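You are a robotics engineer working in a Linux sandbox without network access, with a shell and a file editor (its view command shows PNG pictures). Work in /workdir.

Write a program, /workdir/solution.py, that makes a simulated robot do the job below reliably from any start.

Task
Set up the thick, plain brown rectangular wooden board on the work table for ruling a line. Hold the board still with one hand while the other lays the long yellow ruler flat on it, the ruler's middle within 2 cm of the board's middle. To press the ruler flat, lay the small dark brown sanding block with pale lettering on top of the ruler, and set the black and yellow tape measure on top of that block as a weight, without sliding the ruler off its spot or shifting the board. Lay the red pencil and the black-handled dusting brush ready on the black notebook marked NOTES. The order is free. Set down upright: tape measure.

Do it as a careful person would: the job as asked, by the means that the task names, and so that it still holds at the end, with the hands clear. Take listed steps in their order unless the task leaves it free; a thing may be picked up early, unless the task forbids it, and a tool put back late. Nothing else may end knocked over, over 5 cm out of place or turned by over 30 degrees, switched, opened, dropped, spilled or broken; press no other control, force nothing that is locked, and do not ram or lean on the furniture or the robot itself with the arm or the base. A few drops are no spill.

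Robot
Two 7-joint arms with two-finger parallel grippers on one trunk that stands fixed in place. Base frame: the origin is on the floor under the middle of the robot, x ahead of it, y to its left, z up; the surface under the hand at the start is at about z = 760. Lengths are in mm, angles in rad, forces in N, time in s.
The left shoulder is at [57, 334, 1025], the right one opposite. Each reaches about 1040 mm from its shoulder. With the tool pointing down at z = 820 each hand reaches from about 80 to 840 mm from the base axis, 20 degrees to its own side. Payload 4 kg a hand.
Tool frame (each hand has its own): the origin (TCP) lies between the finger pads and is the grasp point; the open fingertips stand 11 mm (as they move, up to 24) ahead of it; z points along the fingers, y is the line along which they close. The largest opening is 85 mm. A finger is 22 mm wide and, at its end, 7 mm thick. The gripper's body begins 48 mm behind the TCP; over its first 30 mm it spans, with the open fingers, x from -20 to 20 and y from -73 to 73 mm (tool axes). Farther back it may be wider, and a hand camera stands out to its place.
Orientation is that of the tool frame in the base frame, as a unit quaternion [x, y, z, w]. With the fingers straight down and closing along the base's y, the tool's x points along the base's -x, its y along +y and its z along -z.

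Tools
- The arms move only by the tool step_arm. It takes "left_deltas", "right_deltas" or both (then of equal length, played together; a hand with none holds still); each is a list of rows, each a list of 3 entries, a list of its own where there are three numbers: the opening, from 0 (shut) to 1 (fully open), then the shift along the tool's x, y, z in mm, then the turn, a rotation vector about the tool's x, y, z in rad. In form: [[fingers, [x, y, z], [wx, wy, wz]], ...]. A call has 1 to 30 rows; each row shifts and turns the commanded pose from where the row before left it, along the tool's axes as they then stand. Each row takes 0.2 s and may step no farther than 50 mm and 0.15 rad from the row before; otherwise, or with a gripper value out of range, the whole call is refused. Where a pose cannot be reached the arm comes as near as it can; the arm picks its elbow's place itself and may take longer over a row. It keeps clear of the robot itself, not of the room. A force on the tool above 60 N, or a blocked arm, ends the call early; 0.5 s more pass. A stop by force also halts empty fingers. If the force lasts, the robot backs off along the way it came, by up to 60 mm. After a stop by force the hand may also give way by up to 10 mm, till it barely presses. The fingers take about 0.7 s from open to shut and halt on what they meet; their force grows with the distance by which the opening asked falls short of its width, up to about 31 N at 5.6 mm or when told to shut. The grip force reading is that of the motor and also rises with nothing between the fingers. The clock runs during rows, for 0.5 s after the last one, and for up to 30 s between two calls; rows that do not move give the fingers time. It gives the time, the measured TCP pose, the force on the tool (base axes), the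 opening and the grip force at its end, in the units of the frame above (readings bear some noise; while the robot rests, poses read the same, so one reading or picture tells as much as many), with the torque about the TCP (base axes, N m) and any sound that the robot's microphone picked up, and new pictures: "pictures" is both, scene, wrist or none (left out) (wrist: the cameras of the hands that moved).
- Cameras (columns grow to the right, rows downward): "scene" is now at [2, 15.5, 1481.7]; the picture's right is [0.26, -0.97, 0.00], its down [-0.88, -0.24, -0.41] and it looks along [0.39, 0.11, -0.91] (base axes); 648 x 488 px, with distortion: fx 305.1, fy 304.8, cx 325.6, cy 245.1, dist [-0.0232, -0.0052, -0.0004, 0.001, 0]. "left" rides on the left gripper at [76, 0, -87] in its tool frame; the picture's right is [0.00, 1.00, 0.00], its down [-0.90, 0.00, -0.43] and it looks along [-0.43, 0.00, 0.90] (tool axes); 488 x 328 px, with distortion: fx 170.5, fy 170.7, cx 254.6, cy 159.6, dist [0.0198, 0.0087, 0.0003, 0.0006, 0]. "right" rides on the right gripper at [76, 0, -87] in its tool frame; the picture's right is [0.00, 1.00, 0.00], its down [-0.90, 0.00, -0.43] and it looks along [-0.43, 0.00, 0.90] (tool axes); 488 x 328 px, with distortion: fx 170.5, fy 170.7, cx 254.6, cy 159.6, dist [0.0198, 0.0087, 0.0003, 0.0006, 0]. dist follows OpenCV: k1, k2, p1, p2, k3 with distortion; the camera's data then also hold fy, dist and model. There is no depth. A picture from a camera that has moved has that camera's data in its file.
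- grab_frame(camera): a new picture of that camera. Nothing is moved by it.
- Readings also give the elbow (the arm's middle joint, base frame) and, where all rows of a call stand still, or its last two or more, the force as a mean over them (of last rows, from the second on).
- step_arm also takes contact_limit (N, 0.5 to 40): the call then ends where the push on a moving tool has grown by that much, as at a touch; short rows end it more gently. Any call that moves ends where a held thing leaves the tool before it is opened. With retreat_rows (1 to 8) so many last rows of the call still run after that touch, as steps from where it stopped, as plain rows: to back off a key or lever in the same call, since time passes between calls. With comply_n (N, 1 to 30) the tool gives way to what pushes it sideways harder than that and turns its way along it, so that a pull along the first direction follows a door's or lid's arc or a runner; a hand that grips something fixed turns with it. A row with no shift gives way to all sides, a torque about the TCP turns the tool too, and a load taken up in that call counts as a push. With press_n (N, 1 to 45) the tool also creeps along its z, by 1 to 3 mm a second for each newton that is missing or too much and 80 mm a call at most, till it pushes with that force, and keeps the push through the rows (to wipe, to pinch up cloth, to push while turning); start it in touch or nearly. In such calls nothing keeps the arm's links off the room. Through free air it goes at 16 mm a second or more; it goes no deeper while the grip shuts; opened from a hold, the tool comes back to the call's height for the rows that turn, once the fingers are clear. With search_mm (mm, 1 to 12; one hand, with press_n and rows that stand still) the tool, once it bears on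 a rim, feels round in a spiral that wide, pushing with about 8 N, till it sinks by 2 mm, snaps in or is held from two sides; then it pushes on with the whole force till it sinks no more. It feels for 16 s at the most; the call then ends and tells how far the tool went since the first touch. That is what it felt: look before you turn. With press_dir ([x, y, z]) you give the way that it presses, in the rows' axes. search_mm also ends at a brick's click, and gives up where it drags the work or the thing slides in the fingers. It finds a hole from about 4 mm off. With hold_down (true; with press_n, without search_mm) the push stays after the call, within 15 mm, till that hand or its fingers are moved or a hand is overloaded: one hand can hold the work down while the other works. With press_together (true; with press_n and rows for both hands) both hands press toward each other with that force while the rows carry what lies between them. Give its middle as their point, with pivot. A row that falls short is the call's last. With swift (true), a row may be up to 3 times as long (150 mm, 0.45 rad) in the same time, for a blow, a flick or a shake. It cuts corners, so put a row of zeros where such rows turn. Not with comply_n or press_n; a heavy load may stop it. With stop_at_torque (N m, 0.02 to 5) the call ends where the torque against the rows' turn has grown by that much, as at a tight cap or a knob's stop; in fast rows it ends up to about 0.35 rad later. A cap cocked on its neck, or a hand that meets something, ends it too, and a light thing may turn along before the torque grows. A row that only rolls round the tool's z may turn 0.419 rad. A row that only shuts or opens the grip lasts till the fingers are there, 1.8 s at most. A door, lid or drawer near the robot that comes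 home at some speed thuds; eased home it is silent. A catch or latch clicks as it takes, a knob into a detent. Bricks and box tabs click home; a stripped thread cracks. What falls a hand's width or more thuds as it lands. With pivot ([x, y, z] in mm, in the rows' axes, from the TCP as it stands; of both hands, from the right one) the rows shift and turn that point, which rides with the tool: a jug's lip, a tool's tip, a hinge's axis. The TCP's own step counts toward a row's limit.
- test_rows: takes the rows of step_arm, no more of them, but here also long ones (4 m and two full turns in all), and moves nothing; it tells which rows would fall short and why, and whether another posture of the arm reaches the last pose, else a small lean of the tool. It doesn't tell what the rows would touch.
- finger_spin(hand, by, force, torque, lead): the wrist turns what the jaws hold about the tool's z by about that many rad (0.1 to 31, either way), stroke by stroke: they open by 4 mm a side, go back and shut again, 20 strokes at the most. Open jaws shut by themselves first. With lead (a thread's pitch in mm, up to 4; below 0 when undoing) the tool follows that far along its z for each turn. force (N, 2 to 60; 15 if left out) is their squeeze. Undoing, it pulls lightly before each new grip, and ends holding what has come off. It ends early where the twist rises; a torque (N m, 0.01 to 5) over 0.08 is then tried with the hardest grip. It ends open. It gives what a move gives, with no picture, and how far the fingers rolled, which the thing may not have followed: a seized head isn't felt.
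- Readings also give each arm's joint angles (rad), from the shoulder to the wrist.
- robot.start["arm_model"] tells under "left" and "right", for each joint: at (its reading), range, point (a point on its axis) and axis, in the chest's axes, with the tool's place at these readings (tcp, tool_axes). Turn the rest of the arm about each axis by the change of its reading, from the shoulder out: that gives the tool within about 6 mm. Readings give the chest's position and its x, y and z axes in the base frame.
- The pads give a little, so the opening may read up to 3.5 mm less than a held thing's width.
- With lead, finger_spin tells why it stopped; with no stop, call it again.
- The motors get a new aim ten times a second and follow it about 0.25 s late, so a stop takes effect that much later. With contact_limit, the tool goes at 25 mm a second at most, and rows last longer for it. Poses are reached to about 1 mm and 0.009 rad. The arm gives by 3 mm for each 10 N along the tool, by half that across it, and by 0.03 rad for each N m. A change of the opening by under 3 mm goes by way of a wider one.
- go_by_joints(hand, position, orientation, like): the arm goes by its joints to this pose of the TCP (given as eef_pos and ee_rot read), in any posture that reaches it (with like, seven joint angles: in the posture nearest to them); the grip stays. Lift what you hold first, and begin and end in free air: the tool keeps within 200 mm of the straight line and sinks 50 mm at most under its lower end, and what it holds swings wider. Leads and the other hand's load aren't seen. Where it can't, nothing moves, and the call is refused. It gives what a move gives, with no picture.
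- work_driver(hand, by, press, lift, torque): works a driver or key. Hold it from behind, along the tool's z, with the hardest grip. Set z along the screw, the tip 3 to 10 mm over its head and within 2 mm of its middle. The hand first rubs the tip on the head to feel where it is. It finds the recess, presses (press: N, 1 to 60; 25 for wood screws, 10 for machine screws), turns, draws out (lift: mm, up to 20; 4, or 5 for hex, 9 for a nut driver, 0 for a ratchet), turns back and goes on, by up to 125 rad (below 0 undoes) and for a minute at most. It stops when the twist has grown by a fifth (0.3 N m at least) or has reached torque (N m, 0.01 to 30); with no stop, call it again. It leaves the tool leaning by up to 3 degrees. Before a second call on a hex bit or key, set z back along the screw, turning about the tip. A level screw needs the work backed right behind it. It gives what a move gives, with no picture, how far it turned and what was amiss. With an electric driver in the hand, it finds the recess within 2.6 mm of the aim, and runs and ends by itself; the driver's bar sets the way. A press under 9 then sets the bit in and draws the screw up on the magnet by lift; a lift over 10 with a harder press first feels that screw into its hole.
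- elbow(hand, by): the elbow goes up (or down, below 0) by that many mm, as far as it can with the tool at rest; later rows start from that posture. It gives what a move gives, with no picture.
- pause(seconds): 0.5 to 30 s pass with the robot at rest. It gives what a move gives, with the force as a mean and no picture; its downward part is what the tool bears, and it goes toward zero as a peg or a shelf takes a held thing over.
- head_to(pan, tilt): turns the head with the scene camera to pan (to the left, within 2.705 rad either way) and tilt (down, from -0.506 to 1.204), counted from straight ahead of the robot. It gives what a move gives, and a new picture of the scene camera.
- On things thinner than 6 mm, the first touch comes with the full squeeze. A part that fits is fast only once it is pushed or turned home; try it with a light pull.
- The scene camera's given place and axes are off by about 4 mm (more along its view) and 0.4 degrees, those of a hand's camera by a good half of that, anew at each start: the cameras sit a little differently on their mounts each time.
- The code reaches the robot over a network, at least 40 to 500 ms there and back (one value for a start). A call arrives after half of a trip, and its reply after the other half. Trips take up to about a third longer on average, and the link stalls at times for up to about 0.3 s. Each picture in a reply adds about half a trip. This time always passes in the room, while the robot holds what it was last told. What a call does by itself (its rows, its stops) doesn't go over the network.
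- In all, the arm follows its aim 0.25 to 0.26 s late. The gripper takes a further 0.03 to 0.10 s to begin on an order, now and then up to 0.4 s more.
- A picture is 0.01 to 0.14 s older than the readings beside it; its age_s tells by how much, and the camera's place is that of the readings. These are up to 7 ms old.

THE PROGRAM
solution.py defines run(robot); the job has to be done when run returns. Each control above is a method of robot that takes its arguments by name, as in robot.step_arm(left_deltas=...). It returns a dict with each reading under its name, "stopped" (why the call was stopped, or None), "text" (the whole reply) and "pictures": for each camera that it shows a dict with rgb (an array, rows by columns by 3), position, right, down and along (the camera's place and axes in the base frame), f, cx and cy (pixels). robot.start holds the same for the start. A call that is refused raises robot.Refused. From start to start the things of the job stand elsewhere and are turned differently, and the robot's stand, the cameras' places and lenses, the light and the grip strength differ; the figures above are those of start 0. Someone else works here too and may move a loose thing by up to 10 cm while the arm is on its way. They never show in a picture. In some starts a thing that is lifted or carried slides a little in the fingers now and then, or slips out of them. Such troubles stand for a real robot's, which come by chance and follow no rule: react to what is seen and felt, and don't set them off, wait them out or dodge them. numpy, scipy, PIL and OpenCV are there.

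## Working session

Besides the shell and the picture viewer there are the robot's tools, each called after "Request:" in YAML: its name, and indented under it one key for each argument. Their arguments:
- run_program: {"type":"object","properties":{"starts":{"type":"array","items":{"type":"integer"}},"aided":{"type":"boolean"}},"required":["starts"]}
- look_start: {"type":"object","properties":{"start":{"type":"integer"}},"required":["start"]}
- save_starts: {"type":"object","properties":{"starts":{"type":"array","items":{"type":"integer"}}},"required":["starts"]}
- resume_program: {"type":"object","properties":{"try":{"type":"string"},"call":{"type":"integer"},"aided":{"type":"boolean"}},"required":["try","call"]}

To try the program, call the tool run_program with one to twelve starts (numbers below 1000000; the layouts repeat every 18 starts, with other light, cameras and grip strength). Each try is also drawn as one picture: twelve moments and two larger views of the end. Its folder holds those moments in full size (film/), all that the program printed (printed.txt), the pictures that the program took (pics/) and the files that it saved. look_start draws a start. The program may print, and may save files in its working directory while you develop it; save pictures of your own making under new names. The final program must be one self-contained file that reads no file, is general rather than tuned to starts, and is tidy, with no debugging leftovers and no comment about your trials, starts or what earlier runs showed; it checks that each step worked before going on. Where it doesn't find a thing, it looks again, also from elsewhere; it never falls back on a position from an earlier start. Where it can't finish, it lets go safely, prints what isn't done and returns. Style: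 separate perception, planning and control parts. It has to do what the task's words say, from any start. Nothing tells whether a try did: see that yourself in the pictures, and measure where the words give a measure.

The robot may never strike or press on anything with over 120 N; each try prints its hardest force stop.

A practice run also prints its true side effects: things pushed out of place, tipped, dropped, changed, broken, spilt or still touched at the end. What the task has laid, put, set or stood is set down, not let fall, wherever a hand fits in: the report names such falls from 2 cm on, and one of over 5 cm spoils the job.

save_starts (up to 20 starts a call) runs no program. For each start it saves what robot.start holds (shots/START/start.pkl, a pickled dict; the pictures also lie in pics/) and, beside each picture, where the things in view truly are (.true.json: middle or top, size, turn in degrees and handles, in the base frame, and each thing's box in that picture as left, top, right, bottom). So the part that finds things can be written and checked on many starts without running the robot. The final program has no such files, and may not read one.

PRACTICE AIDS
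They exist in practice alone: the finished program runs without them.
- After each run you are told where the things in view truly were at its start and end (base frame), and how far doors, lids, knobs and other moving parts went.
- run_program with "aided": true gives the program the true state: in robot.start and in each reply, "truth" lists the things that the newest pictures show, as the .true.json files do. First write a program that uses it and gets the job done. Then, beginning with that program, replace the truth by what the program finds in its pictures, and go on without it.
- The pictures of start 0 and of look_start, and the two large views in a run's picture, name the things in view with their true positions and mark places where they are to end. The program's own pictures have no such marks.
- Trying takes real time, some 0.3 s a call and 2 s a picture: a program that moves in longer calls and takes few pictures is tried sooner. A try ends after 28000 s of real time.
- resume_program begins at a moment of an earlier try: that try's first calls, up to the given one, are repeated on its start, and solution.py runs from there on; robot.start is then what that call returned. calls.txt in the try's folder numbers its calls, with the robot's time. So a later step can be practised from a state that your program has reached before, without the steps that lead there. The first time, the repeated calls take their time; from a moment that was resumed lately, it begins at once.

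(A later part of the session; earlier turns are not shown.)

View /workdir/view/a.png

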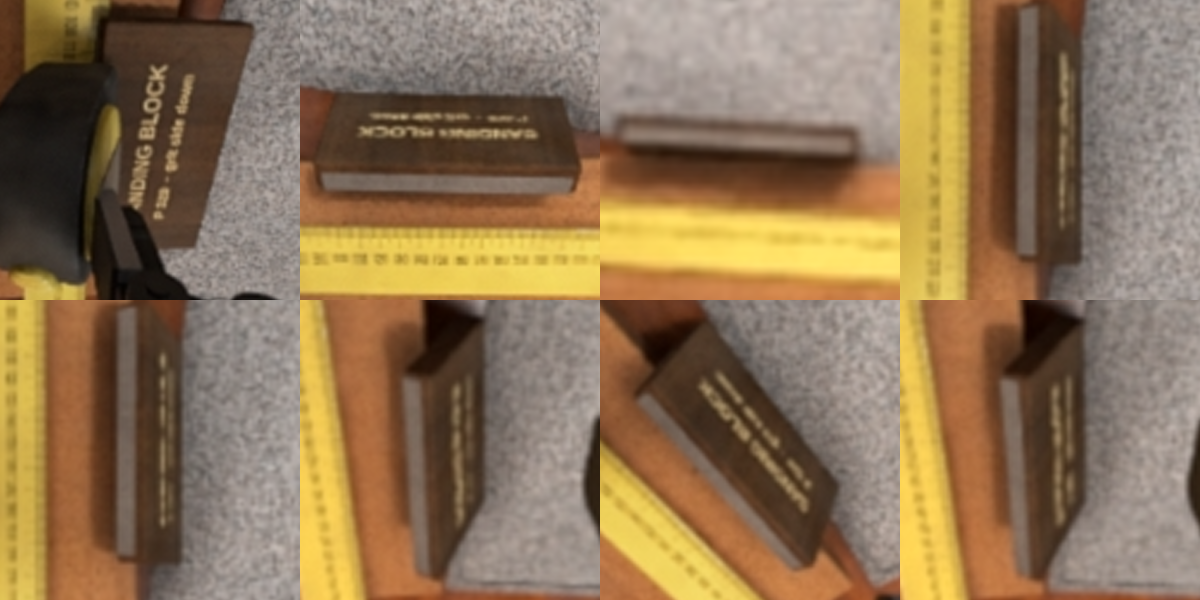

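```bash
cd /workdir; ls; md5sum solution.py final_v25.py; wc -l src/*.py; diff -r src src_v25 | head -20
```

```text
dev
final_v24.py
final_v25.py
pics
runs
shots
solution.py
src
src_v17
src_v21
src_v22
src_v23
src_v24
src_v25
start0
test_slip.py
view
7a2849de1932ebf53b313a7e39b91edb  solution.py
7a2849de1932ebf53b313a7e39b91edb  final_v25.py
    61 src/d_tail.py
   283 src/p1_model.py
   609 src/p2_perception.py
   434 src/p3_planning.py
   130 src/p4_control.py
   415 src/p5_job.py
   133 src/t5_job.py
    28 src/x_collect.py
    16 src/x_drop.py
    17 src/x_reach.py
    23 src/x_ruler.py
    27 src/x_slip.py
  2176 total
diff -r src/p3_planning.py src_v25/p3_planning.py
31c31
<     TAPE: Style(32, 58, 14, 34, (0,), 0.9, clearance=13, sag=25),
---
>     TAPE: Style(32, 58, 14, 34, (0,), 0.9, clearance=13, sag=14),
Only in src: x_slip.py
```

```bash
cd /workdir; cat src/p1_model.py
```

```text
"""Sets up a board for ruling a line, and lays a pencil and a brush on a notebook.

The parts are: the model of things and robot, perception, planning, control, and the job
that ties them together. Lengths are in mm, angles in rad, places in the base frame.
"""
from collections import Counter
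from contextlib import suppress
from dataclasses import dataclass, field, replace
from functools import partial
from itertools import product

import cv2
import numpy as np
from scipy.ndimage import gaussian_filter1d
from scipy.sparse import csr_matrix
from scipy.sparse.csgraph import dijkstra
from scipy.spatial.transform import Rotation

# ======================================================================================
# Model: the things of the job and the robot's body
# ======================================================================================

TABLE_Z = 760.0
TRAVEL_HEIGHT = 150.0           # of empty fingers above the table; clears the tallest things on it
HANDS = ("left", "right")
SIDE = {"left": 1.0, "right": -1.0}
OTHER = {"left": "right", "right": "left"}
FULL_OPENING = 85.0
HAND_LENGTH = 310.0             # from the wrist's centre to the TCP
UP = np.array([0.0, 0.0, 1.0])


@dataclass(frozen=True)
class Thing:
    """A thing of the job, with the size of the box around it."""
    name: str
    length: float
    width: float
    height: float
    period: float = np.pi       # the turn after which it looks the same


BOARD = Thing("board", 200, 120, 30)
NOTEBOOK = Thing("notebook", 210, 155, 13)
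RULER = Thing("ruler", 312, 34, 3)
BLOCK = Thing("sanding block", 110, 60, 13)
TAPE = Thing("tape measure", 72, 32, 67, 2 * np.pi)
PENCIL = Thing("pencil", 172, 8, 8)
BRUSH = Thing("dusting brush", 155, 22, 24, 2 * np.pi)
THINGS = (BOARD, NOTEBOOK, RULER, BLOCK, TAPE, PENCIL, BRUSH)
TOPPLED = Thing("toppled tape measure", 68, 72, 32, 2 * np.pi)      # its length runs from its foot to its top
OTHER_FORM = {TAPE: TOPPLED, TOPPLED: TAPE}
GOES_ON = {PENCIL: NOTEBOOK, BRUSH: NOTEBOOK, RULER: BOARD, BLOCK: RULER, TAPE: BLOCK}   # in working order


def foundation(thing):
    """The thing at the bottom of the pile to which a thing belongs."""
    return foundation(GOES_ON[thing]) if thing in GOES_ON else thing


def direction(angle):
    """The level unit vector (or vectors) at this angle from the base's x."""
    return np.stack([np.cos(angle), np.sin(angle)], -1)


def wrap(angle, period=2 * np.pi):
    return (angle + period / 2) % period - period / 2


@dataclass(frozen=True, eq=False)
class Spot:
    """Where a thing lies: its middle, the way of its length, the height of its underside."""
    thing: Thing
    xy: np.ndarray
    yaw: float
    base: float = TABLE_Z

    @property
    def top(self):
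        return self.base + self.thing.height

    @property
    def axes(self):
        return direction(np.array([self.yaw, self.yaw + np.pi / 2]))

    def to_base(self, local):
        return self.xy + np.asarray(local, float) @ self.axes

    def to_local(self, xy):
        return (np.asarray(xy, float) - self.xy) @ self.axes.T

    def outline(self, step=None):
        """The corners of the footprint or, with a step, points all round it."""
        half = np.array([self.thing.length, self.thing.width]) / 2
        corners = half * np.array([[1, 1], [-1, 1], [-1, -1], [1, -1]])
        if step:
            corners = np.vstack([np.linspace(a, b, int(np.linalg.norm(b - a) / step) + 2)
                                 for a, b in zip(corners, np.roll(corners, -1, 0))])
        return self.to_base(corners)

    def corners(self, margin=0.0):
        """The eight corners of the box around the thing, widened by a margin."""
        half = np.array([self.thing.length, self.thing.width]) / 2 + margin
        return np.array([[*self.to_base(half * signs), z] for *signs, z
                         in product((-1, 1), (-1, 1), (self.base, self.top))])

    def level_distance(self, xy):
        """How far points lie outside the footprint (negative inside)."""
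        over = np.abs(self.to_local(xy)) - np.array([self.thing.length, self.thing.width]) / 2
        return np.linalg.norm(np.maximum(over, 0), axis=-1) + np.minimum(over.max(-1), 0)

    def distance(self, points):
        """How far points in space lie from the thing, which counts as solid down to the table."""
        level, above = self.level_distance(points[..., :2]), points[..., 2] - self.top
        return (np.hypot(np.maximum(level, 0), np.maximum(above, 0))
                + np.minimum(np.maximum(level, above), 0))

    def carried(self, before, after):
        """This spot, taken along by a thing that went from one spot to another."""
        return replace(self, xy=after.to_base(before.to_local(self.xy)), yaw=self.yaw + after.yaw - before.yaw,
                       base=self.base + after.base - before.base)

    def shift_from(self, other):
        """The most that a point on the thing's axis lies away from its place at another spot."""
        turn = abs(wrap(self.yaw - other.yaw, self.thing.period))
        return np.linalg.norm(self.xy - other.xy) + turn * min(self.thing.length / 2, 60)


# An aim is a pose of a hand: x, y, z of the TCP, heading, tilt, roll. With no tilt and roll
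# the fingers point down and the tool's -x points along the heading. A tilt turns the tool
# about the line along which the fingers close; below zero it lifts the camera's side.

def tool_axes(aim):
    """The tool's rotation matrix at an aim, or the matrices at an array of aims."""
    aim = np.asarray(aim, float)
    angles = (aim[..., [3, 5, 4]] * [1, 1, -1]).reshape(-1, 3)
    matrices = Rotation.from_euler("ZXY", angles).as_matrix() * [-1, 1, -1]
    return matrices.reshape(aim.shape[:-1] + (3, 3))


def shifted(aim, shift):
    return np.asarray(aim, float) + np.concatenate([shift, np.zeros(3)])


def carried_aim(aim, before, after):
    """An aim, taken along by a thing that went from one spot to another."""
    return np.array([*after.to_base(before.to_local(aim[:2])), aim[2], aim[3] + after.yaw - before.yaw, *aim[4:]])


def tip_length(opening):
    """How far the fingertips stand ahead of the TCP at an opening."""
    return np.interp(opening, [0, 12, 25, 38, 51, 68, 85], [24.2, 24.3, 24, 22.9, 20.6, 16.6, 10.9])


def hand_spheres(opening):
    """The hand as spheres (x, y, z, radius) in the tool frame; the first twelve are the pads."""
    tip, half = tip_length(opening), opening / 2
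    pairs = list(product((-1, 1), repeat=2))
    spheres = [(7 * i, j * (half + r), tip - back, r)
               for back, r in ((4, 4), (17, 5), (30, 6)) for i, j in pairs]
    spheres += [(7 * i, j * (half + 16), tip - 46, 14) for i, j in pairs]
    spheres += [(5 * i, j * (half / 2 + 40), -72, 15) for i, j in pairs]
    spheres += [(0, 0, -68, 24), (0, 0, -112, 40), (0, 0, -160, 41),         # palm
                (82, 0, -98, 23), (-45, 0, -100, 22),                        # camera, back box
                (60, -25, -152, 26), (60, 25, -152, 26),                     # sensor bar
                (0, 0, -210, 44), (0, 0, -260, 48), (0, 0, -HAND_LENGTH, 55)]
    return np.array(spheres, float)


def with_radii(centres, radii):
    return np.concatenate([centres, np.broadcast_to(radii, centres.shape[:-1])[..., None]], -1)


def place_spheres(aim, spheres):
    """Tool-frame spheres in the base frame, at an aim or at each of an array of aims."""
    aim = np.asarray(aim, float)
    return with_radii(aim[..., None, :3] + spheres[:, :3] @ np.swapaxes(tool_axes(aim), -1, -2), spheres[:, 3])


def sphere_gaps(sets, others):
    """The least gap between each of some sets of spheres and one set of others."""
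    sets, gaps = np.float32(sets), np.inf
    x, y, z, radii = np.ascontiguousarray(np.moveaxis(sets, -1, 0))
    for other in np.float32(others):
        apart = np.sqrt((x - other[0]) ** 2 + (y - other[1]) ** 2 + (z - other[2]) ** 2)
        gaps = np.minimum(gaps, apart - other[3])
    return (gaps - radii).min(-1)


class Arm:
    """What one arm can reach, judged by the wrist's place relative to the shoulder."""
    NEAREST, FARTHEST = 256.0, 721.0
    TWIST_LIMIT = 2.55          # of the last joint, with room for the elbow's own choice
    ELBOW_RISE, LINK_RADIUS = 400.0, 62.0

    def __init__(self, hand, start):
        self.hand, self.side = hand, SIDE[hand]
        points = np.array(start["arm_model"][hand]["point"], float)
        chest, axes = np.array(start["chest position"]), np.array(start["chest axes"])
        self.shoulder = chest + np.array([*points[0, :2], points[1, 2]]) @ axes

    def to_wrist(self, aim):
        aim = np.asarray(aim, float)
        return aim[..., :3] - HAND_LENGTH * tool_axes(aim)[..., 2] - self.shoulder

    def azimuth(self, aim):
        wrist = self.to_wrist(aim)
        return np.arctan2(wrist[..., 1], wrist[..., 0])

    def twist(self, aim):
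        """About the angle of the last joint at an aim, with the elbow up."""
        return wrap(np.pi - self.side * (np.asarray(aim)[..., 3] - self.azimuth(aim)))

    def unwound(self, aim, twist=0.0):
        """The same pose, with the full turns in its heading that put the last joint near twist."""
        aim = np.array(aim, float)
        wanted = self.azimuth(aim) + self.side * (np.pi - twist)
        aim[..., 3] = wanted + wrap(aim[..., 3] - wanted)
        return aim

    def within_reach(self, aim):
        """The aim, moved level if it is out of reach or would stand the upper arm on end."""
        wrist = self.to_wrist(aim)
        radius = np.linalg.norm(wrist[:2])
        least = self.NEAREST + 0.25 * max(0, wrist[2] - 100)
        most = np.sqrt(self.FARTHEST ** 2 - wrist[2] ** 2)
        return shifted(aim, [*(wrist[:2] * (np.clip(radius, least, most) / radius - 1)), 0])

    def overlook(self, aim, spot):
        """An aim above another from which the hand's camera sees a spot and its surroundings."""
        z = tool_axes(aim)[:, 2]
        rise = max(TABLE_Z + TRAVEL_HEIGHT - spot.base, 120, 0.6 * spot.thing.length)
        return self.within_reach(shifted(aim, z * rise / z[2]))

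    def plumb_overlook(self, heading, spot):
        """The like, straight over the spot's middle."""
        return self.overlook([*spot.xy, spot.top + 20, heading, 0, 0], spot)

    def rest_aim(self):
        """Where the hand waits, clear of the work and of the head's view of it."""
        azimuth = self.side * 1.0
        return self.unwound([*(self.shoulder[:2] + 400 * direction(azimuth)), TABLE_Z + 290, azimuth + np.pi, 0, 0])

    def route(self, start, goal):
        """Waypoints for the empty hand: up over all things, across and down, all within reach."""
        goal = self.unwound(goal)
        ends = [shifted(aim, max(0, TABLE_Z + TRAVEL_HEIGHT + 24 - aim[2]) * UP) for aim in (start, goal)]
        return [self.within_reach(aim) for aim in np.linspace(*ends, 9)] + [goal]

    def spheres(self, aim, in_hand):
        """The given tool-frame spheres at an aim, and the links as if they ran level at the elbow's height."""
        links = self.shoulder + np.linspace(0, 1, 9)[:, None] * self.to_wrist(aim)[..., None, :] * [1, 1, 0]
        links = with_radii(links + self.ELBOW_RISE * UP, self.LINK_RADIUS)
        return np.concatenate([place_spheres(aim, in_hand), links], -2)

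    def swing_strain(self, spot):
        """A cost for leaning far to both ends of a thing, which only goes well across the arm at a middle reach."""
        x, y = spot.xy - self.shoulder[:2]
        return ((np.hypot(x, y) - 540) / 60) ** 2 + ((abs(wrap(spot.yaw - np.arctan2(y, x))) - 1.75) / 0.25) ** 2

    def strain(self, aim):
        """A cost for being near the arm's limits; infinite beyond them."""
        stretch, twist = np.linalg.norm(self.to_wrist(aim), axis=-1), np.abs(self.twist(aim))
        room = np.minimum(stretch - self.NEAREST, self.FARTHEST - stretch)
        cost = np.maximum(0, 1 - room / 25) * 0.4 + 0.1 * twist + np.maximum(0, twist - 1.9)
        return np.where((room < 0) | (twist > self.TWIST_LIMIT), np.inf, cost)


def body_spheres(reading, arms):
    """Both arms with their hands as spheres (x, y, z, radius) in the base frame."""
    spheres = []
    for hand, arm in arms.items():
        axes = Rotation.from_quat(reading[f"{hand}_ee_rot"]).as_matrix()
        own = hand_spheres(reading[f"{hand}_width"])
        pivots = np.array([(14 * i, 16 * j, -66, 9) for i, j in product((-1, 1), repeat=2)])
        knuckles = np.linspace(own[8:12] + [0, 0, -16, 2], pivots, 5).reshape(-1, 4)
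        own = np.vstack([own, (own[:16] + own[4:20]) / 2, knuckles])
        own[:, :3] = reading[f"{hand}_eef_pos"] + own[:, :3] @ axes.T
        wrist, elbow = reading[f"{hand}_eef_pos"] - HAND_LENGTH * axes[:, 2], reading[f"{hand}_elbow"]
        joints = [wrist, elbow, arm.shoulder, arm.shoulder - 300 * UP]
        links = np.vstack([np.linspace(a, b, 9) for a, b in zip(joints, joints[1:])])
        spheres += [own + [0, 0, 0, 2], with_radii(links, arm.LINK_RADIUS)]
    return np.vstack(spheres)
```

```bash
cd /workdir; sed -n 1,330p src/p2_perception.py
```

```text
# ======================================================================================
# Perception: colours, models of how the things look, and the search for them in a picture
# ======================================================================================

LIGHT, GREEN, BLUE, HUE = range(4)      # a pixel's features
TAPE_HUB = np.array([-2.0, 0.0, 34.0])  # the middle of its discs, in the tape measure's frame
NEUTRAL = 0.4                           # the evidence of a probe that cannot be seen


def between(values, none_below, low, high, none_above):
    """1 from low to high, falling to 0 at the outer bounds."""
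    return np.clip(np.minimum((values - none_below) / (low - none_below),
                              (none_above - values) / (none_above - high)), 0, 1)


def ramp(values, none, full):
    return np.clip((values - none) / (full - none), 0, 1)


def colour_features(rgb):
    """Log brightness and hue, both relative to the table's wood, and green and blue over red."""
    red, green, blue = cv2.split(cv2.GaussianBlur(rgb.astype(np.float32), (0, 0), 0.6) + 4)
    light, hue = np.log(red + green + blue), (green - blue) / np.maximum(red - blue, 12)
    wood = (blue < 0.36 * red) & (red > 60) & (np.abs(hue - 0.32) < 0.1)
    usual = [np.median(f[wood]) for f in (light, hue)] if wood.mean() > 0.02 else (5.55, 0.32)
    return cv2.merge([light - usual[0], green / red, blue / red, hue - usual[1]])


def yellow(f):
    return ramp(f[..., HUE], 0.13, 0.24) * ramp(f[..., BLUE], 0.8, 0.68) * ramp(f[..., LIGHT], -1.1, -0.7)


def light_wood(f):
    return (between(f[..., HUE], 0, 0.04, 0.14, 0.24) * between(f[..., BLUE], 0.2, 0.28, 0.48, 0.62)
            * ramp(f[..., LIGHT], -0.5, -0.1))


def dark_wood(f):
    return (between(f[..., HUE], -0.12, -0.03, 0.2, 0.35) * between(f[..., BLUE], 0.28, 0.37, 0.6, 0.72)
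            * between(f[..., LIGHT], -1.5, -1.0, 0.1, 0.5))


def grey(f):
    return between(f[..., BLUE], 0.42, 0.6, 1.15, 1.4) * between(f[..., LIGHT], -2.2, -1.6, 0.6, 1.1)


def black(f):
    return between(f[..., BLUE], 0.42, 0.6, 1.1, 1.4) * ramp(f[..., LIGHT], 0.35, 0.0)


def table_wood(f):
    """The table top, also where a sheen lies on it."""
    sheen = np.clip(f[..., LIGHT], 0, 0.6)
    return (ramp(f[..., BLUE] - 0.6 * sheen, 0.46, 0.36) * between(f[..., HUE] + 0.2 * sheen, -0.2, -0.12, 0.1, 0.2)
            * ramp(f[..., LIGHT], -1.4, -0.9))


def pale(f):
    """Glare on the table, or a pale cloth spread on it."""
    return ramp(f[..., LIGHT], -0.05, 0.25) * between(f[..., BLUE], 0.25, 0.35, 1.12, 1.25) * (1 - yellow(f))


def open_ground(f):
    return np.maximum(table_wood(f), pale(f))


def contrast(a, b):
    """Whether two colours differ as they do across the edge of a thing."""
    step = (a - b)[..., :3] * np.float32([1.0, 3.0, 2.0])
    return ramp(np.sqrt(np.einsum("...i,...i", step, step)), 0.06, 0.36)


# A cue turns the features at a station's few probes into evidence from 0 to 1.

def patch(colour):
    """Probes of which one at least has this colour."""
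    return lambda f: colour(f).max(-1)


def edge(colour):
    """A probe of this colour, and probes beyond the thing's outline that differ from it."""
    return lambda f: (0.3 + 0.7 * colour(f[..., 0, :])) * contrast(f[..., :1, :], f[..., 1:, :]).max(-1)


def plain(f):
    """Probes that are all alike."""
    return 1 - contrast(f[..., :1, :], f[..., 1:, :]).max(-1)


def red_line(f):
    """A probe that is redder than those at both its sides, on wood or on a grey ground."""
    middle, step = f[..., 0, :], (f[..., 1:, :] - f[..., :1, :]).min(-2)
    on_wood = ramp(step[..., HUE], 0.02, 0.1) * ramp(middle[..., BLUE], 0.8, 0.6)
    return (np.maximum(on_wood, ramp(step[..., GREEN], 0.01, 0.1)) * ramp(middle[..., HUE], -0.02, -0.1)
            * ramp(middle[..., GREEN], 0.98, 0.85) * ramp(middle[..., LIGHT], -1.2, -0.8))


def dark_line(f):
    """Two probes beside a line and some on it, of which one is dark and darker than those two."""
    inner, outer = f[..., 2:, LIGHT].min(-1), f[..., :2, LIGHT].min(-1)
    return ramp(inner, 0.45, 0.05) * ramp(outer - inner, -0.15, 0.25) * grey(f[..., 2:, :]).max(-1).clip(0.3)


def lettering(f):
    """Two probes of which one is brighter than all the others."""
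    return ramp(f[..., :2, LIGHT].max(-1) - f[..., 2:, LIGHT].max(-1), -0.02, 0.15)


def white_mark(f):
    """A whitish probe that is far brighter than the darkest of the others."""
    return (ramp(f[..., 0, LIGHT] - f[..., 1:, LIGHT].min(-1), 0.3, 0.8) * ramp(f[..., 0, BLUE], 0.5, 0.68)
            * ramp(f[..., 0, LIGHT], -0.2, 0.3))


@dataclass(frozen=True, eq=False)
class Part:
    """Stations on a thing that are judged together, each with its probes in the thing's frame."""
    cue: callable
    probes: np.ndarray          # stations x probes x 3
    weight: float = 1.0
    normals: np.ndarray = None  # of stations that can face away from the camera

    def thinned(self):
        """The part with fewer stations, for a first sifting."""
        if self.normals is not None:
            return self
        return replace(self, probes=self.probes[::4])


def stations(xs, ys, z, *offsets):
    """Stations on a level grid, each with probes at these offsets (or one at the station)."""
    points = np.array(list(product(xs, ys, [z])), float)
    return points[:, None] + np.array(offsets or [(0, 0, 0)], float)


def slab_parts(thing, colour, slack):
    """A flat box of one colour: its middle, its whole top, and its four edges."""
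    x, y, z = thing.length / 2, thing.width / 2, thing.height
    along, across = (np.linspace(-0.85, 0.85, int(np.clip(half / 12, 3, 9))) * half for half in (x, y))
    core = 0.6 * y * np.array([-1, 0, 1])
    parts = [Part(patch(colour), stations(core, core, z), 0.3),
             Part(patch(colour), stations(along, 0.7 * y * np.array([-1, 0, 1]), z), 1.5)]
    for sign in (-1, 1):
        step = sign * slack
        parts += [Part(edge(colour), stations(along, [sign * y], z, (0, -step, 0), (0, step, 0), (0, step, -z))),
                  Part(edge(colour), stations([sign * x], across, z, (-step, 0, 0), (step, 0, 0), (step, 0, -z)),
                       min(1.0, 2 * y / x + 0.2))]
    return parts


def board_parts(slack):
    """A light slab whose top looks a little smaller than the box around it."""
    return slab_parts(replace(BOARD, length=BOARD.length - 3, width=BOARD.width - 2), light_wood, slack + 1)


def block_parts(slack):
    """A dark slab with two lines of lettering along its middle."""
    lines = stations(np.linspace(-27, 27, 7), [0], BLOCK.height, *[(0, y, 0) for y in (-7, 7, -22, 22)])
    return slab_parts(BLOCK, dark_wood, slack) + [Part(lettering, lines, 0.5)]


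def notebook_parts(slack):
    """A grey slab that is plain but for a word across it, toward one of its ends."""
    word = stations([0], np.linspace(-20, 20, 7), NOTEBOOK.height, *[(x, 0, 0) for x in (-50, 50, -28, 28)])
    halves = [stations(np.linspace(-85, 85, 7), ys, NOTEBOOK.height, (0, 0, 0), (7, 0, 0), (0, 7, 0))
              for ys in ([-40, -58], [40, 58])]
    cover = replace(NOTEBOOK, width=NOTEBOOK.width - 5)     # without the spiral
    return slab_parts(cover, grey, slack) + [Part(lettering, word, 0.5)] + [Part(plain, half) for half in halves]


def pencil_parts(slack):
    """A red line between two pale ends, the ferrule and the bare point."""
    beside = [(0, 0, 0), (0, -5.5 - slack, 0), (0, 5.5 + slack, 0)]
    line = [Part(red_line, stations(xs, [0], 5, *beside))
            for xs in (np.linspace(-18, 18, 5), np.linspace(-63, -27, 5), np.linspace(27, 63, 5))]
    beyond = Part(lambda f: 1 - red_line(f), stations([-103, -96, -74, 74, 96, 103], [0], 5, *beside), 0.7)
    ends = Part(lambda f: ramp(f[..., 0, GREEN] - f[..., 1, GREEN], 0.0, 0.2),
                np.array([[(x, 0, 5), (0.75 * x, 0, 5)] for x in (-76, -72, 72, 76)], float), 0.7)
    return line + [beyond, ends]


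def brush_parts(slack):
    """A black, glossy barrel with a white band and, before the bristles, a pale collar."""
    def barrel(xs):
        out = 12 + slack
        return Part(dark_line, stations(xs, [0], 11, *[(0, y, 0) for y in (-out, out, -6, 0, 6)]))

    def mark(xs, ys, z, back):
        return Part(white_mark, stations(xs, ys, z, (0, 0, 0), (back, -5, -4), (back, 5, -4)))

    butt = Part(edge(black), stations([-78], [0], 11, (slack + 2, 0, 0), (-slack - 2, 0, 0)), 0.3)
    return [mark([5, 11], [-3, 3], 16, 22), barrel([22, 29, 36, 43, 48]), barrel([-70, -62, -54, -40, -25]),
            mark([56], [-6, 0, 6], 15, -16), butt]


def tape_parts(slack):
    """A round black case with a yellow button on its top and a yellow disc on each side."""
    def around_hub(degrees, radius, across):
        angles, sides = np.array(list(product(np.radians(degrees), (-1, 1)))).T
        radial = np.column_stack([np.cos(angles), 0 * angles, np.sin(angles)])
        outward = np.outer(sides, [0, 1, 0])
        return (TAPE_HUB + radius * radial + across * outward)[:, None], radial, outward

    band, radial, _ = around_hub([-30, 0, 25, 100, 125, 150, 180, 210], 31, 7)
    discs, _, outward = around_hub([45, 135, 225, 315], 22, 16)
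    rims, up, aside = around_hub([35, 60, 120, 145], 24, 15.5)
    top, out = [-18, -2, 12], 17 + slack
    sides = [Part(edge(black), stations(top, [0], 60, (0, 8 * sign, 0), (0, out * sign, 0), (0, out * sign, -52)), 0.7)
             for sign in (-1, 1)]
    ends = [Part(edge(black), stations([-2], [-8, 8], 44, (25 * sign, 0, 0), ((35 + slack) * sign, 0, 0),
                                       ((39 + slack) * sign, 0, -42)), 0.4) for sign in (-1, 1)]
    core = Part(patch(lambda f: np.maximum(black(f), yellow(f))), stations([-9, 0, 9], [-9, 0, 9], 34), 0.3)
    return [core, Part(patch(yellow), stations([19, 26], [-3, 3], 60), 1.5), Part(patch(black), band, 1.5, radial),
            Part(patch(yellow), discs, 1.5, outward), Part(patch(yellow), rims, 0.5, aside + 0.35 * up), *sides, *ends]


def toppled_parts(slack):
    """The tape measure on its side: a yellow disc with a label or clip, in a dark rim with a square foot."""
    def ring(degrees, *radii):
        points = direction(np.radians(degrees))[:, None] * np.array(radii)[:, None]
        return np.dstack([points, np.full(points.shape[:2], z)])

    def glossy_yellow(f):
        return np.maximum(yellow(f), 0.9 * ramp(f[..., LIGHT], 0.6, 0.8)).max(-1)

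    def not_yellow(f):
        return 1 - yellow(f).min(-1)

    def as_dark(f):
        return black(f[..., 1, :]) * ramp(f[..., 1, LIGHT] - f[..., 0, LIGHT], 0.6, 0.25)

    def silhouette(points, outward, leeway, weight):
        """The case's edge on both its sides: on the ground where its wall faces the camera, else at its face."""
        points, outward = (np.column_stack([xy, np.zeros(len(xy))]) for xy in (points, outward))
        probes = points[:, None] + outward[:, None] * np.array([[-leeway], [leeway]])
        probes, normals = np.vstack([probes + 2 * UP, probes + z * UP]), np.vstack([outward, 0.4 * UP - outward])
        return [Part(edge(black), probes * mirror, weight, normals * mirror) for mirror in ([1, 1, 1], [1, -1, 1])]

    z, radial = TOPPLED.height, direction(np.radians([20, 35, 50, 65]))
    arcs = [Part(glossy_yellow, ring(middle + np.array([-12, 12]), 25 - slack, 24))
            for middle in (180, 135, -135, 90, -90, 45, -45)]
    return [Part(patch(yellow), ring(np.arange(0, 360, 20), 25 - slack, 24), 2.0), *arcs,
            *silhouette([(-34, 10), (-34, 21), (-34, 28)], [(-1, 0)] * 3, slack + 1, 1.5),
            *silhouette([(-29, 36), (-22, 36)], [(0, 1)] * 2, slack + 4, 1.0),
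            *silhouette(33 * radial, radial, slack + 0.5, 1.0),
            *(Part(as_dark, ring(side * np.array([128, 132, 136]), 31, 43 - slack), 1.0) for side in (-1, 1)),
            Part(not_yellow, stations([-5, 5], [-5, 5], z)),
            Part(not_yellow, ring(np.arange(0, 360, 30), 30, 29 + slack))]


@dataclass(frozen=True)
class Look:
    """How a thing is searched for. The first of its parts is a small one at its middle."""
    parts: callable             # of the slack allowed at its edges
    step: float                 # of the coarse search, in mm at the middle and at the ends


LOOKS = {
    BOARD: Look(board_parts, 8),
    NOTEBOOK: Look(notebook_parts, 8),
    RULER: Look(partial(slab_parts, RULER, yellow), 8),
    BLOCK: Look(block_parts, 6),
    TAPE: Look(tape_parts, 6),
    TOPPLED: Look(toppled_parts, 5),
    PENCIL: Look(pencil_parts, 4),
    BRUSH: Look(brush_parts, 4),
}


def merit(evidence):
    """A part's factor in a score; a part that does not match lowers it without wiping it out."""
    return 0.08 + 0.92 * evidence


@dataclass(frozen=True)
class Sighting:
    spot: Spot
    score: float                # from 0 to 1
    seen: float                 # the share of the thing's parts that were in view

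    @property
    def fit(self):
        """The score of the parts that were in view."""
        return (self.score / merit(NEUTRAL) ** (1 - self.seen)) ** (1 / max(self.seen, 0.1))


class View:
    """One picture as colour features, without lens distortion and without the robot itself."""

    def __init__(self, picture, body):
        rgb, self.position = picture["rgb"], np.asarray(picture["position"], float)
        lens = np.array([[picture["f"], 0, picture["cx"]],
                         [0, picture.get("fy", picture["f"]), picture["cy"]],
                         [0, 0, 1]])
        self.matrix = lens @ np.array([picture[axis] for axis in ("right", "down", "along")], float)
        self.size, self.focal_length = rgb.shape[1::-1], picture["f"]
        maps = cv2.initUndistortRectifyMap(lens, np.asarray(picture.get("dist", np.zeros(5)), float),
                                           None, lens, self.size, cv2.CV_32FC1)
        self.features = self.sample(colour_features(rgb), *maps)
        self.features[self.covered(body)] = np.nan

    @staticmethod
    def sample(image, columns, rows):
        return cv2.remap(image, columns.astype(np.float32), rows.astype(np.float32), cv2.INTER_LINEAR,
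                         borderValue=(np.nan,) * 4)

    def covered(self, spheres):
        """The pixels whose rays meet one of the spheres."""
        columns, rows = np.meshgrid(*(np.arange(1.5, n, 4) for n in self.size))
        rays = np.stack([columns, rows, np.ones_like(rows)], -1) @ np.linalg.inv(self.matrix).T
        centres = spheres[:, :3] - self.position
        tangents = (centres ** 2).sum(1) - spheres[:, 3] ** 2
        ahead = rays @ centres[tangents > 0].T / np.linalg.norm(rays, axis=-1, keepdims=True)
        hit = (ahead > np.sqrt(tangents[tangents > 0])).any(-1)
        return cv2.resize(hit.astype(np.float32), self.size) > 0.1

    def pixel_size(self, xy):
        return np.linalg.norm(self.position - [*xy, TABLE_Z]) / self.focal_length

    def project(self, points):
        pixels = (points - self.position) @ self.matrix.T
        return pixels[..., :2] / np.maximum(pixels[..., 2:], 1e-3)

    def hidden_by(self, spots, margin=3.0):
        """The pixels that show these things."""
        hidden = np.zeros(self.size[::-1], np.uint8)
        for spot in spots:
            corners = spot.corners(margin)
```

```bash
cd /workdir; sed -n 330,609p src/p2_perception.py
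```

```text
            corners = spot.corners(margin)
            if ((corners - self.position) @ self.matrix[2]).min() > 5:
                cv2.fillConvexPoly(hidden, cv2.convexHull(self.project(corners).round().astype(np.int32)), 1)
        return hidden > 0


class Finder:
    """Searches one view for one thing."""

    def __init__(self, view, thing, hiding=(), grounds=(open_ground,)):
        self.view, self.thing, self.look = view, thing, LOOKS[thing]
        self.features = np.where(view.hidden_by(hiding)[..., None], np.float32(np.nan), view.features)
        wider = replace(thing, length=thing.length + 26, width=thing.width + 22)
        ring = Spot(wider, np.zeros(2), 0.0).outline(step=thing.length / 5)
        heights = (0, thing.height) if thing.height > 25 else (thing.height / 2,)
        probes = np.stack([np.column_stack([ring, np.full(len(ring), z)]) for z in heights], 1)
        self.around = Part(patch(lambda f: np.max([ground(f) for ground in grounds], 0)), probes, 2.0)

    def parts(self, slack, xy):
        """The thing's parts and its surroundings, with no less slack than a pixel covers there."""
        return self.look.parts(max(slack, 1.2 * self.view.pixel_size(xy))) + [self.around]

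    def judge(self, poses, base, parts):
        """For each pose (x, y, yaw): how well the parts match, and the share of them in view."""
        chunks = [self.judge_few(poses[i:i + 8000], base, parts) for i in range(0, len(poses), 8000)]
        return np.concatenate(chunks, 1)

    def judge_few(self, poses, base, parts):
        turns = Rotation.from_rotvec(poses[:, 2:] * UP).as_matrix()
        origins = np.column_stack([poses[:, :2], np.full(len(poses), base)]) - self.view.position
        matrices = (self.view.matrix @ np.dstack([turns, origins])).astype(np.float32)
        total, seen, weights = 0.0, 0.0, 0.0
        for part in parts:
            probes = part.probes.reshape(-1, 3)
            u, v, depth = np.moveaxis(matrices @ np.float32([*probes.T, np.ones(len(probes))]), 1, 0)
            depth = np.maximum(depth, 1e-3)
            features = self.view.sample(self.features, u / depth, v / depth)
            evidence = part.cue(features.reshape(len(poses), *part.probes.shape[:2], 4))
            counts = np.ones(evidence.shape)
            if part.normals is not None:
                eye = -np.einsum("nij,ni->nj", turns, origins)[:, None] - part.probes[:, 0]
                counts = ramp((eye * part.normals).sum(-1) / np.linalg.norm(eye, axis=-1), 0.1, 0.3) + 1e-6
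            weight, count = part.weight * counts.max(1), counts.sum(1)
            total += weight * np.log(merit((np.nan_to_num(evidence, nan=NEUTRAL) * counts).sum(1) / count))
            seen += weight * (np.isfinite(evidence) * counts).sum(1) / count
            weights += weight
        return np.array([np.exp(total / weights), seen / weights])

    def check(self, spot):
        """How well a spot matches, allowing for another camera's error."""
        score, seen = self.judge(np.array([[*spot.xy, spot.yaw]]), spot.base, self.parts(7.0, spot.xy))[:, 0]
        return Sighting(spot, score, seen)

    def refine(self, spot):
        """The best match near a spot."""
        pose, arm = np.array([*spot.xy, spot.yaw]), self.thing.length / 2
        grid = np.array(list(product(np.linspace(-1, 1, 7), repeat=3))) / [1, 1, arm]
        for span, slack in ((1.5 * self.look.step, 5.0), (6.0, 3.5), (4.0, 2.5), (3.0, 2.5)):
            poses = pose + span * grid @ Rotation.from_rotvec(-pose[2] * UP).as_matrix()
            scores, seen = self.judge(poses, spot.base, self.parts(slack, pose[:2]))
            shares = np.exp((scores - scores.max()) / 0.015)
            pose = shares @ poses / shares.sum()
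        return Sighting(replace(spot, xy=pose[:2], yaw=pose[2]), scores.max(), seen[scores.argmax()])

    def search(self, centre, radius, base, allowed=None, count=4):
        """The best few matches with their middles in a circle, best first."""
        step, parts = self.look.step, self.parts(0.8 * self.look.step, centre)
        offsets = np.stack(np.meshgrid(*[np.arange(-radius, radius, step)] * 2), -1).reshape(-1, 2)
        middles = centre + offsets[np.hypot(*offsets.T) < radius]
        middles = middles[allowed(middles)] if allowed else middles
        if not len(middles):
            return []

        def turned(number):
            yaws = np.arange(number) * self.thing.period / number
            return np.column_stack([np.repeat(middles, number, 0), np.tile(yaws, len(middles))])

        if len(middles) > 4000:
            around = replace(self.around.thinned(), weight=parts[0].weight)
            scores, seen = self.judge(turned(6), base, [parts[0], around])
            middles = middles[np.argsort(-(scores * seen).reshape(-1, 6).max(1))[:4000]]
        poses = turned(int(self.thing.period * self.thing.length / 2 / step))
        scores = self.judge(poses, base, [part.thinned() for part in parts])[0]
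        poses = poses[np.argsort(-scores)[:5000]]
        scores, found = self.judge(poses, base, parts)[0], []
        for _ in range(count):
            best = poses[scores.argmax()]
            found.append(self.refine(Spot(self.thing, best[:2], best[2], base)))
            alike = np.abs(wrap(poses[:, 2] - best[2], self.thing.period)) < 0.5
            scores[alike & (np.hypot(*(poses[:, :2] - best[:2]).T) < 25)] = 0
        return sorted(found, key=lambda sighting: -sighting.score)


class Terrain:
    """The table's edges, and how high the other things on it can be at most, in cells."""
    CELL, CORNER, SHAPE = 8.0, np.array([-200.0, -1000.0]), (200, 275)
    TALLEST = 135.0             # of things that are not part of the job
    CLOTH = 60.0                # of what is pale or hidden, until a view shows bare wood there

    def __init__(self, view, spots):
        self.cells = self.CORNER + self.CELL * np.stack(np.indices(self.SHAPE), -1)
        wood = self.on_table_plane(view, table_wood(view.features) > 0.5)
        self.normals, self.offsets = self.edges(self.cells[wood], np.array([spot.xy for spot in spots]))
        self.on_table = self.depth(self.cells) > 14
        self.doubtful = self.on_table.copy()
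        self.clear_up(view, spots)
        reddish = (view.features[..., GREEN] < 0.8) & (view.features[..., LIGHT] > -0.6)
        cluttered = (open_ground(view.features) < 0.5) & ~reddish & ~view.hidden_by(spots, 12)
        harmless = self.without_specks(~self.on_table_plane(view, cluttered) | ~self.on_table)
        self.solid, eye = np.zeros(self.SHAPE, np.float32), view.position - TABLE_Z * UP
        for height in np.arange(0, self.TALLEST, 15):
            behind = eye[:2] + (self.cells - eye[:2]) * eye[2] / (eye[2] - height)
            self.solid[~harmless & ~harmless[self.index(behind)]] = height + 15
        beyond = self.cells @ self.normals.T - self.offsets
        own_side = self.offsets.argmin()
        self.solid[(beyond.max(-1) > 30) & (beyond[..., own_side] < 0)] = self.TALLEST

    @staticmethod
    def edges(wood, middles):
        """The normals and offsets of the rectangle around the things at which the wood ends most sharply."""
        marks = np.arange(-2000, 2000, 4.0)

        def edge_across(normal):
            slope = gaussian_filter1d(np.histogram(wood @ normal, marks)[0].astype(float), 2, order=1)
            slope[marks[1:] < (middles @ normal).max()] = np.inf
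            return slope.min(), marks[slope.argmin()] + 2

        normals = direction(np.radians(np.arange(0, 90, 0.5)[:, None] + [0, 90, 180, 270]))
        found = np.array([[edge_across(normal) for normal in four] for four in normals])
        best = found[..., 0].sum(1).argmin()
        return normals[best], found[best, :, 1]

    def depth(self, xy):
        """How far inside the table's edges points lie."""
        return (self.offsets - xy @ self.normals.T).min(-1)

    def index(self, xy):
        cells = np.rint((xy - self.CORNER) / self.CELL).astype(int)
        return tuple(np.moveaxis(np.clip(cells, 0, np.array(self.SHAPE) - 1), -1, 0))

    def disc(self, radius):
        return cv2.getStructuringElement(cv2.MORPH_ELLIPSE, (2 * round(radius / self.CELL) + 1,) * 2)

    def on_table_plane(self, view, mask):
        pixels = view.project(np.dstack([self.cells, np.full(self.SHAPE, TABLE_Z)]))
        return view.sample(np.float32(mask), pixels[..., 0], pixels[..., 1]) > 0.5

    def without_specks(self, mask):
        closed = cv2.morphologyEx(np.uint8(mask), cv2.MORPH_CLOSE, self.disc(8))
        return cv2.morphologyEx(closed, cv2.MORPH_OPEN, self.disc(16)) > 0

    def clear_up(self, view, spots):
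        """Removes the doubt where a view shows bare wood or the things of the job."""
        bare = self.on_table_plane(view, (table_wood(view.features) > 0.5) | view.hidden_by(spots, 12))
        self.doubtful &= ~self.without_specks(bare | ~self.doubtful)

    def heights(self):
        return np.maximum(self.solid, np.float32(self.CLOTH) * self.doubtful)


TOP_COLOURS = {BOARD: light_wood, NOTEBOOK: grey, RULER: yellow, BLOCK: dark_wood}   # of what can bear things


class Scene:
    """Where the things of the job are believed to lie, kept up to date from views."""
    NEARBY = 150.0              # how far from its last spot a thing is looked for first

    def __init__(self):
        self.spots = {}
        self.refuted = []       # spots at which a close look did not show the thing
        self.terrain = None     # known after the first survey

    def others(self, thing):
        return [spot for other, spot in self.spots.items() if other not in (thing, OTHER_FORM.get(thing))]

    def riders(self, thing):
        """The things that lie on a thing or on each other above it, lowest first."""
        pile = [self.spots[thing]] if thing in self.spots else []
        for spot in sorted(self.others(thing), key=lambda spot: spot.base):
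            if any(abs(spot.base - lower.top) < 1 and lower.level_distance(spot.outline(step=10)).min() < 0
                   for lower in pile):
                pile.append(spot)
        return [spot.thing for spot in pile[1:]]

    def in_place(self, thing):
        """Whether a thing lies where the job wants it, with some room for the error of seeing."""
        spot, below = self.spots.get(thing), self.spots.get(GOES_ON.get(thing))
        if not spot or not below or abs(spot.base - below.top) > 1:
            return False
        along, across = np.abs(below.to_local(spot.xy))
        leeway = 4 * bool(self.riders(thing))
        if thing is RULER:
            return np.hypot(along, across) < 12 + leeway
        if thing is BLOCK:
            return along < 45 and across < 9 + leeway and self.in_place(RULER)
        if thing is TAPE:
            return along < 25 and across < 13 and self.in_place(BLOCK)
        return below.level_distance(spot.xy) < -18 and below.level_distance(spot.outline()).max() < 22

    def supports(self, thing):
        """The spots of the things on which a thing could lie."""
        riders = self.riders(thing)
        return [spot for spot in self.others(thing)
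                if thing not in (BOARD, NOTEBOOK) and spot.thing in TOP_COLOURS and spot.thing not in riders]

    def level(self, thing, xy):
        """The height at which a thing would lie with its middle at these points."""
        level = np.full(np.shape(xy)[:-1], TABLE_Z)
        for support in self.supports(thing):
            level = np.where(support.level_distance(xy) < 0, np.maximum(level, support.top), level)
        return level

    def has_room(self, thing, base, xy):
        """Whether a thing could lie at a height with its middle at these points."""
        room = self.level(thing, xy) == base
        if self.terrain:
            room &= self.terrain.depth(xy) > -15
        for other in self.others(thing):
            if other.thing not in TOP_COLOURS and other.base == base > TABLE_Z:
                room &= other.level_distance(xy) > thing.width / 2 - 12
        return room

    def finder(self, view, thing, base, held):
        """A finder for a thing at a height: higher things hide it, its supports lie around it."""
        supports = self.supports(thing)
        pile = [lower for lower, upper in product(supports, repeat=2)
                if abs(upper.top - base) < 1 and lower.top <= upper.top and lower.level_distance(upper.xy) < 0]
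        hiding = [spot for spot in self.others(thing) if spot.top > base + thing.height]
        return Finder(view, thing, [*hiding, *held], [open_ground] + [TOP_COLOURS[spot.thing] for spot in pile])

    def sightings(self, view, thing, centre, radius, held=()):
        """The places in a circle where a view may show a thing, on the table or on other things."""
        found = []
        for base in {TABLE_Z, *(support.top for support in self.supports(thing))}:
            finder = self.finder(view, thing, base, held)
            found += finder.search(centre, radius, base, partial(self.has_room, thing, base))
        return found

    def settle(self, spot):
        """Takes a spot as a thing's new one; what lies on the thing goes along."""
        self.spots.pop(OTHER_FORM.get(spot.thing), None)
        old = self.spots.get(spot.thing)
        if old:
            spot = replace(spot, yaw=old.yaw + wrap(spot.yaw - old.yaw, spot.thing.period))
            for rider in self.riders(spot.thing):
                self.spots[rider] = self.spots[rider].carried(old, spot)
        self.spots[spot.thing] = spot

    def following(self, spot, base):
        """Where a spot is now that was chosen on a thing's earlier spot (or, with None, on the table)."""
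        return spot.carried(base, self.spots[base.thing]) if base else spot

    def unmoved(self, view, thing, held=()):
        """The sighting of a thing at its last spot."""
        return self.finder(view, thing, self.spots[thing].base, held).check(self.spots[thing])

    def nearby(self, view, thing, held=()):
        """The best sighting of a thing near its last spot, which stands if a partial view agrees with it."""
        old, same = self.spots[thing], self.unmoved(view, thing, held)
        found = self.sightings(view, thing, old.xy, self.NEARBY, held)
        if thing is TOPPLED or held:        # a round outline or a load in the way lets many spots fit
            kept = self.finder(view, thing, old.base, held).refine(old)
            found = [kept, *(sighting for sighting in found if sighting.score > kept.score + 0.05)]
        best = max(found, default=same, key=lambda sighting: sighting.score - sighting.spot.shift_from(old) / 5000)
        return same if same.seen < 0.78 and same.fit > min(best.fit, 1) - 0.06 else best

    def in_any_form(self, view, thing):
        """The like, allowing for the tape measure having toppled over or been stood up."""
        found = [self.nearby(view, thing)]
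        if thing in OTHER_FORM:
            found += self.sightings(view, OTHER_FORM[thing], self.spots[thing].xy, self.NEARBY)
        return max(found, key=lambda sighting: sighting.score)

    def anywhere(self, view, thing):
        """The best sighting of a thing within the hands' reach; refuted spots count for less."""
        def worth(sighting):
            return sighting.score - 0.12 * sum(spot.thing is thing and spot.level_distance(sighting.spot.xy) < 25
                                               for spot in self.refuted)
        best = max(self.sightings(view, thing, np.array([450.0, 50.0]), 800), key=worth)
        return replace(best, score=worth(best))
```

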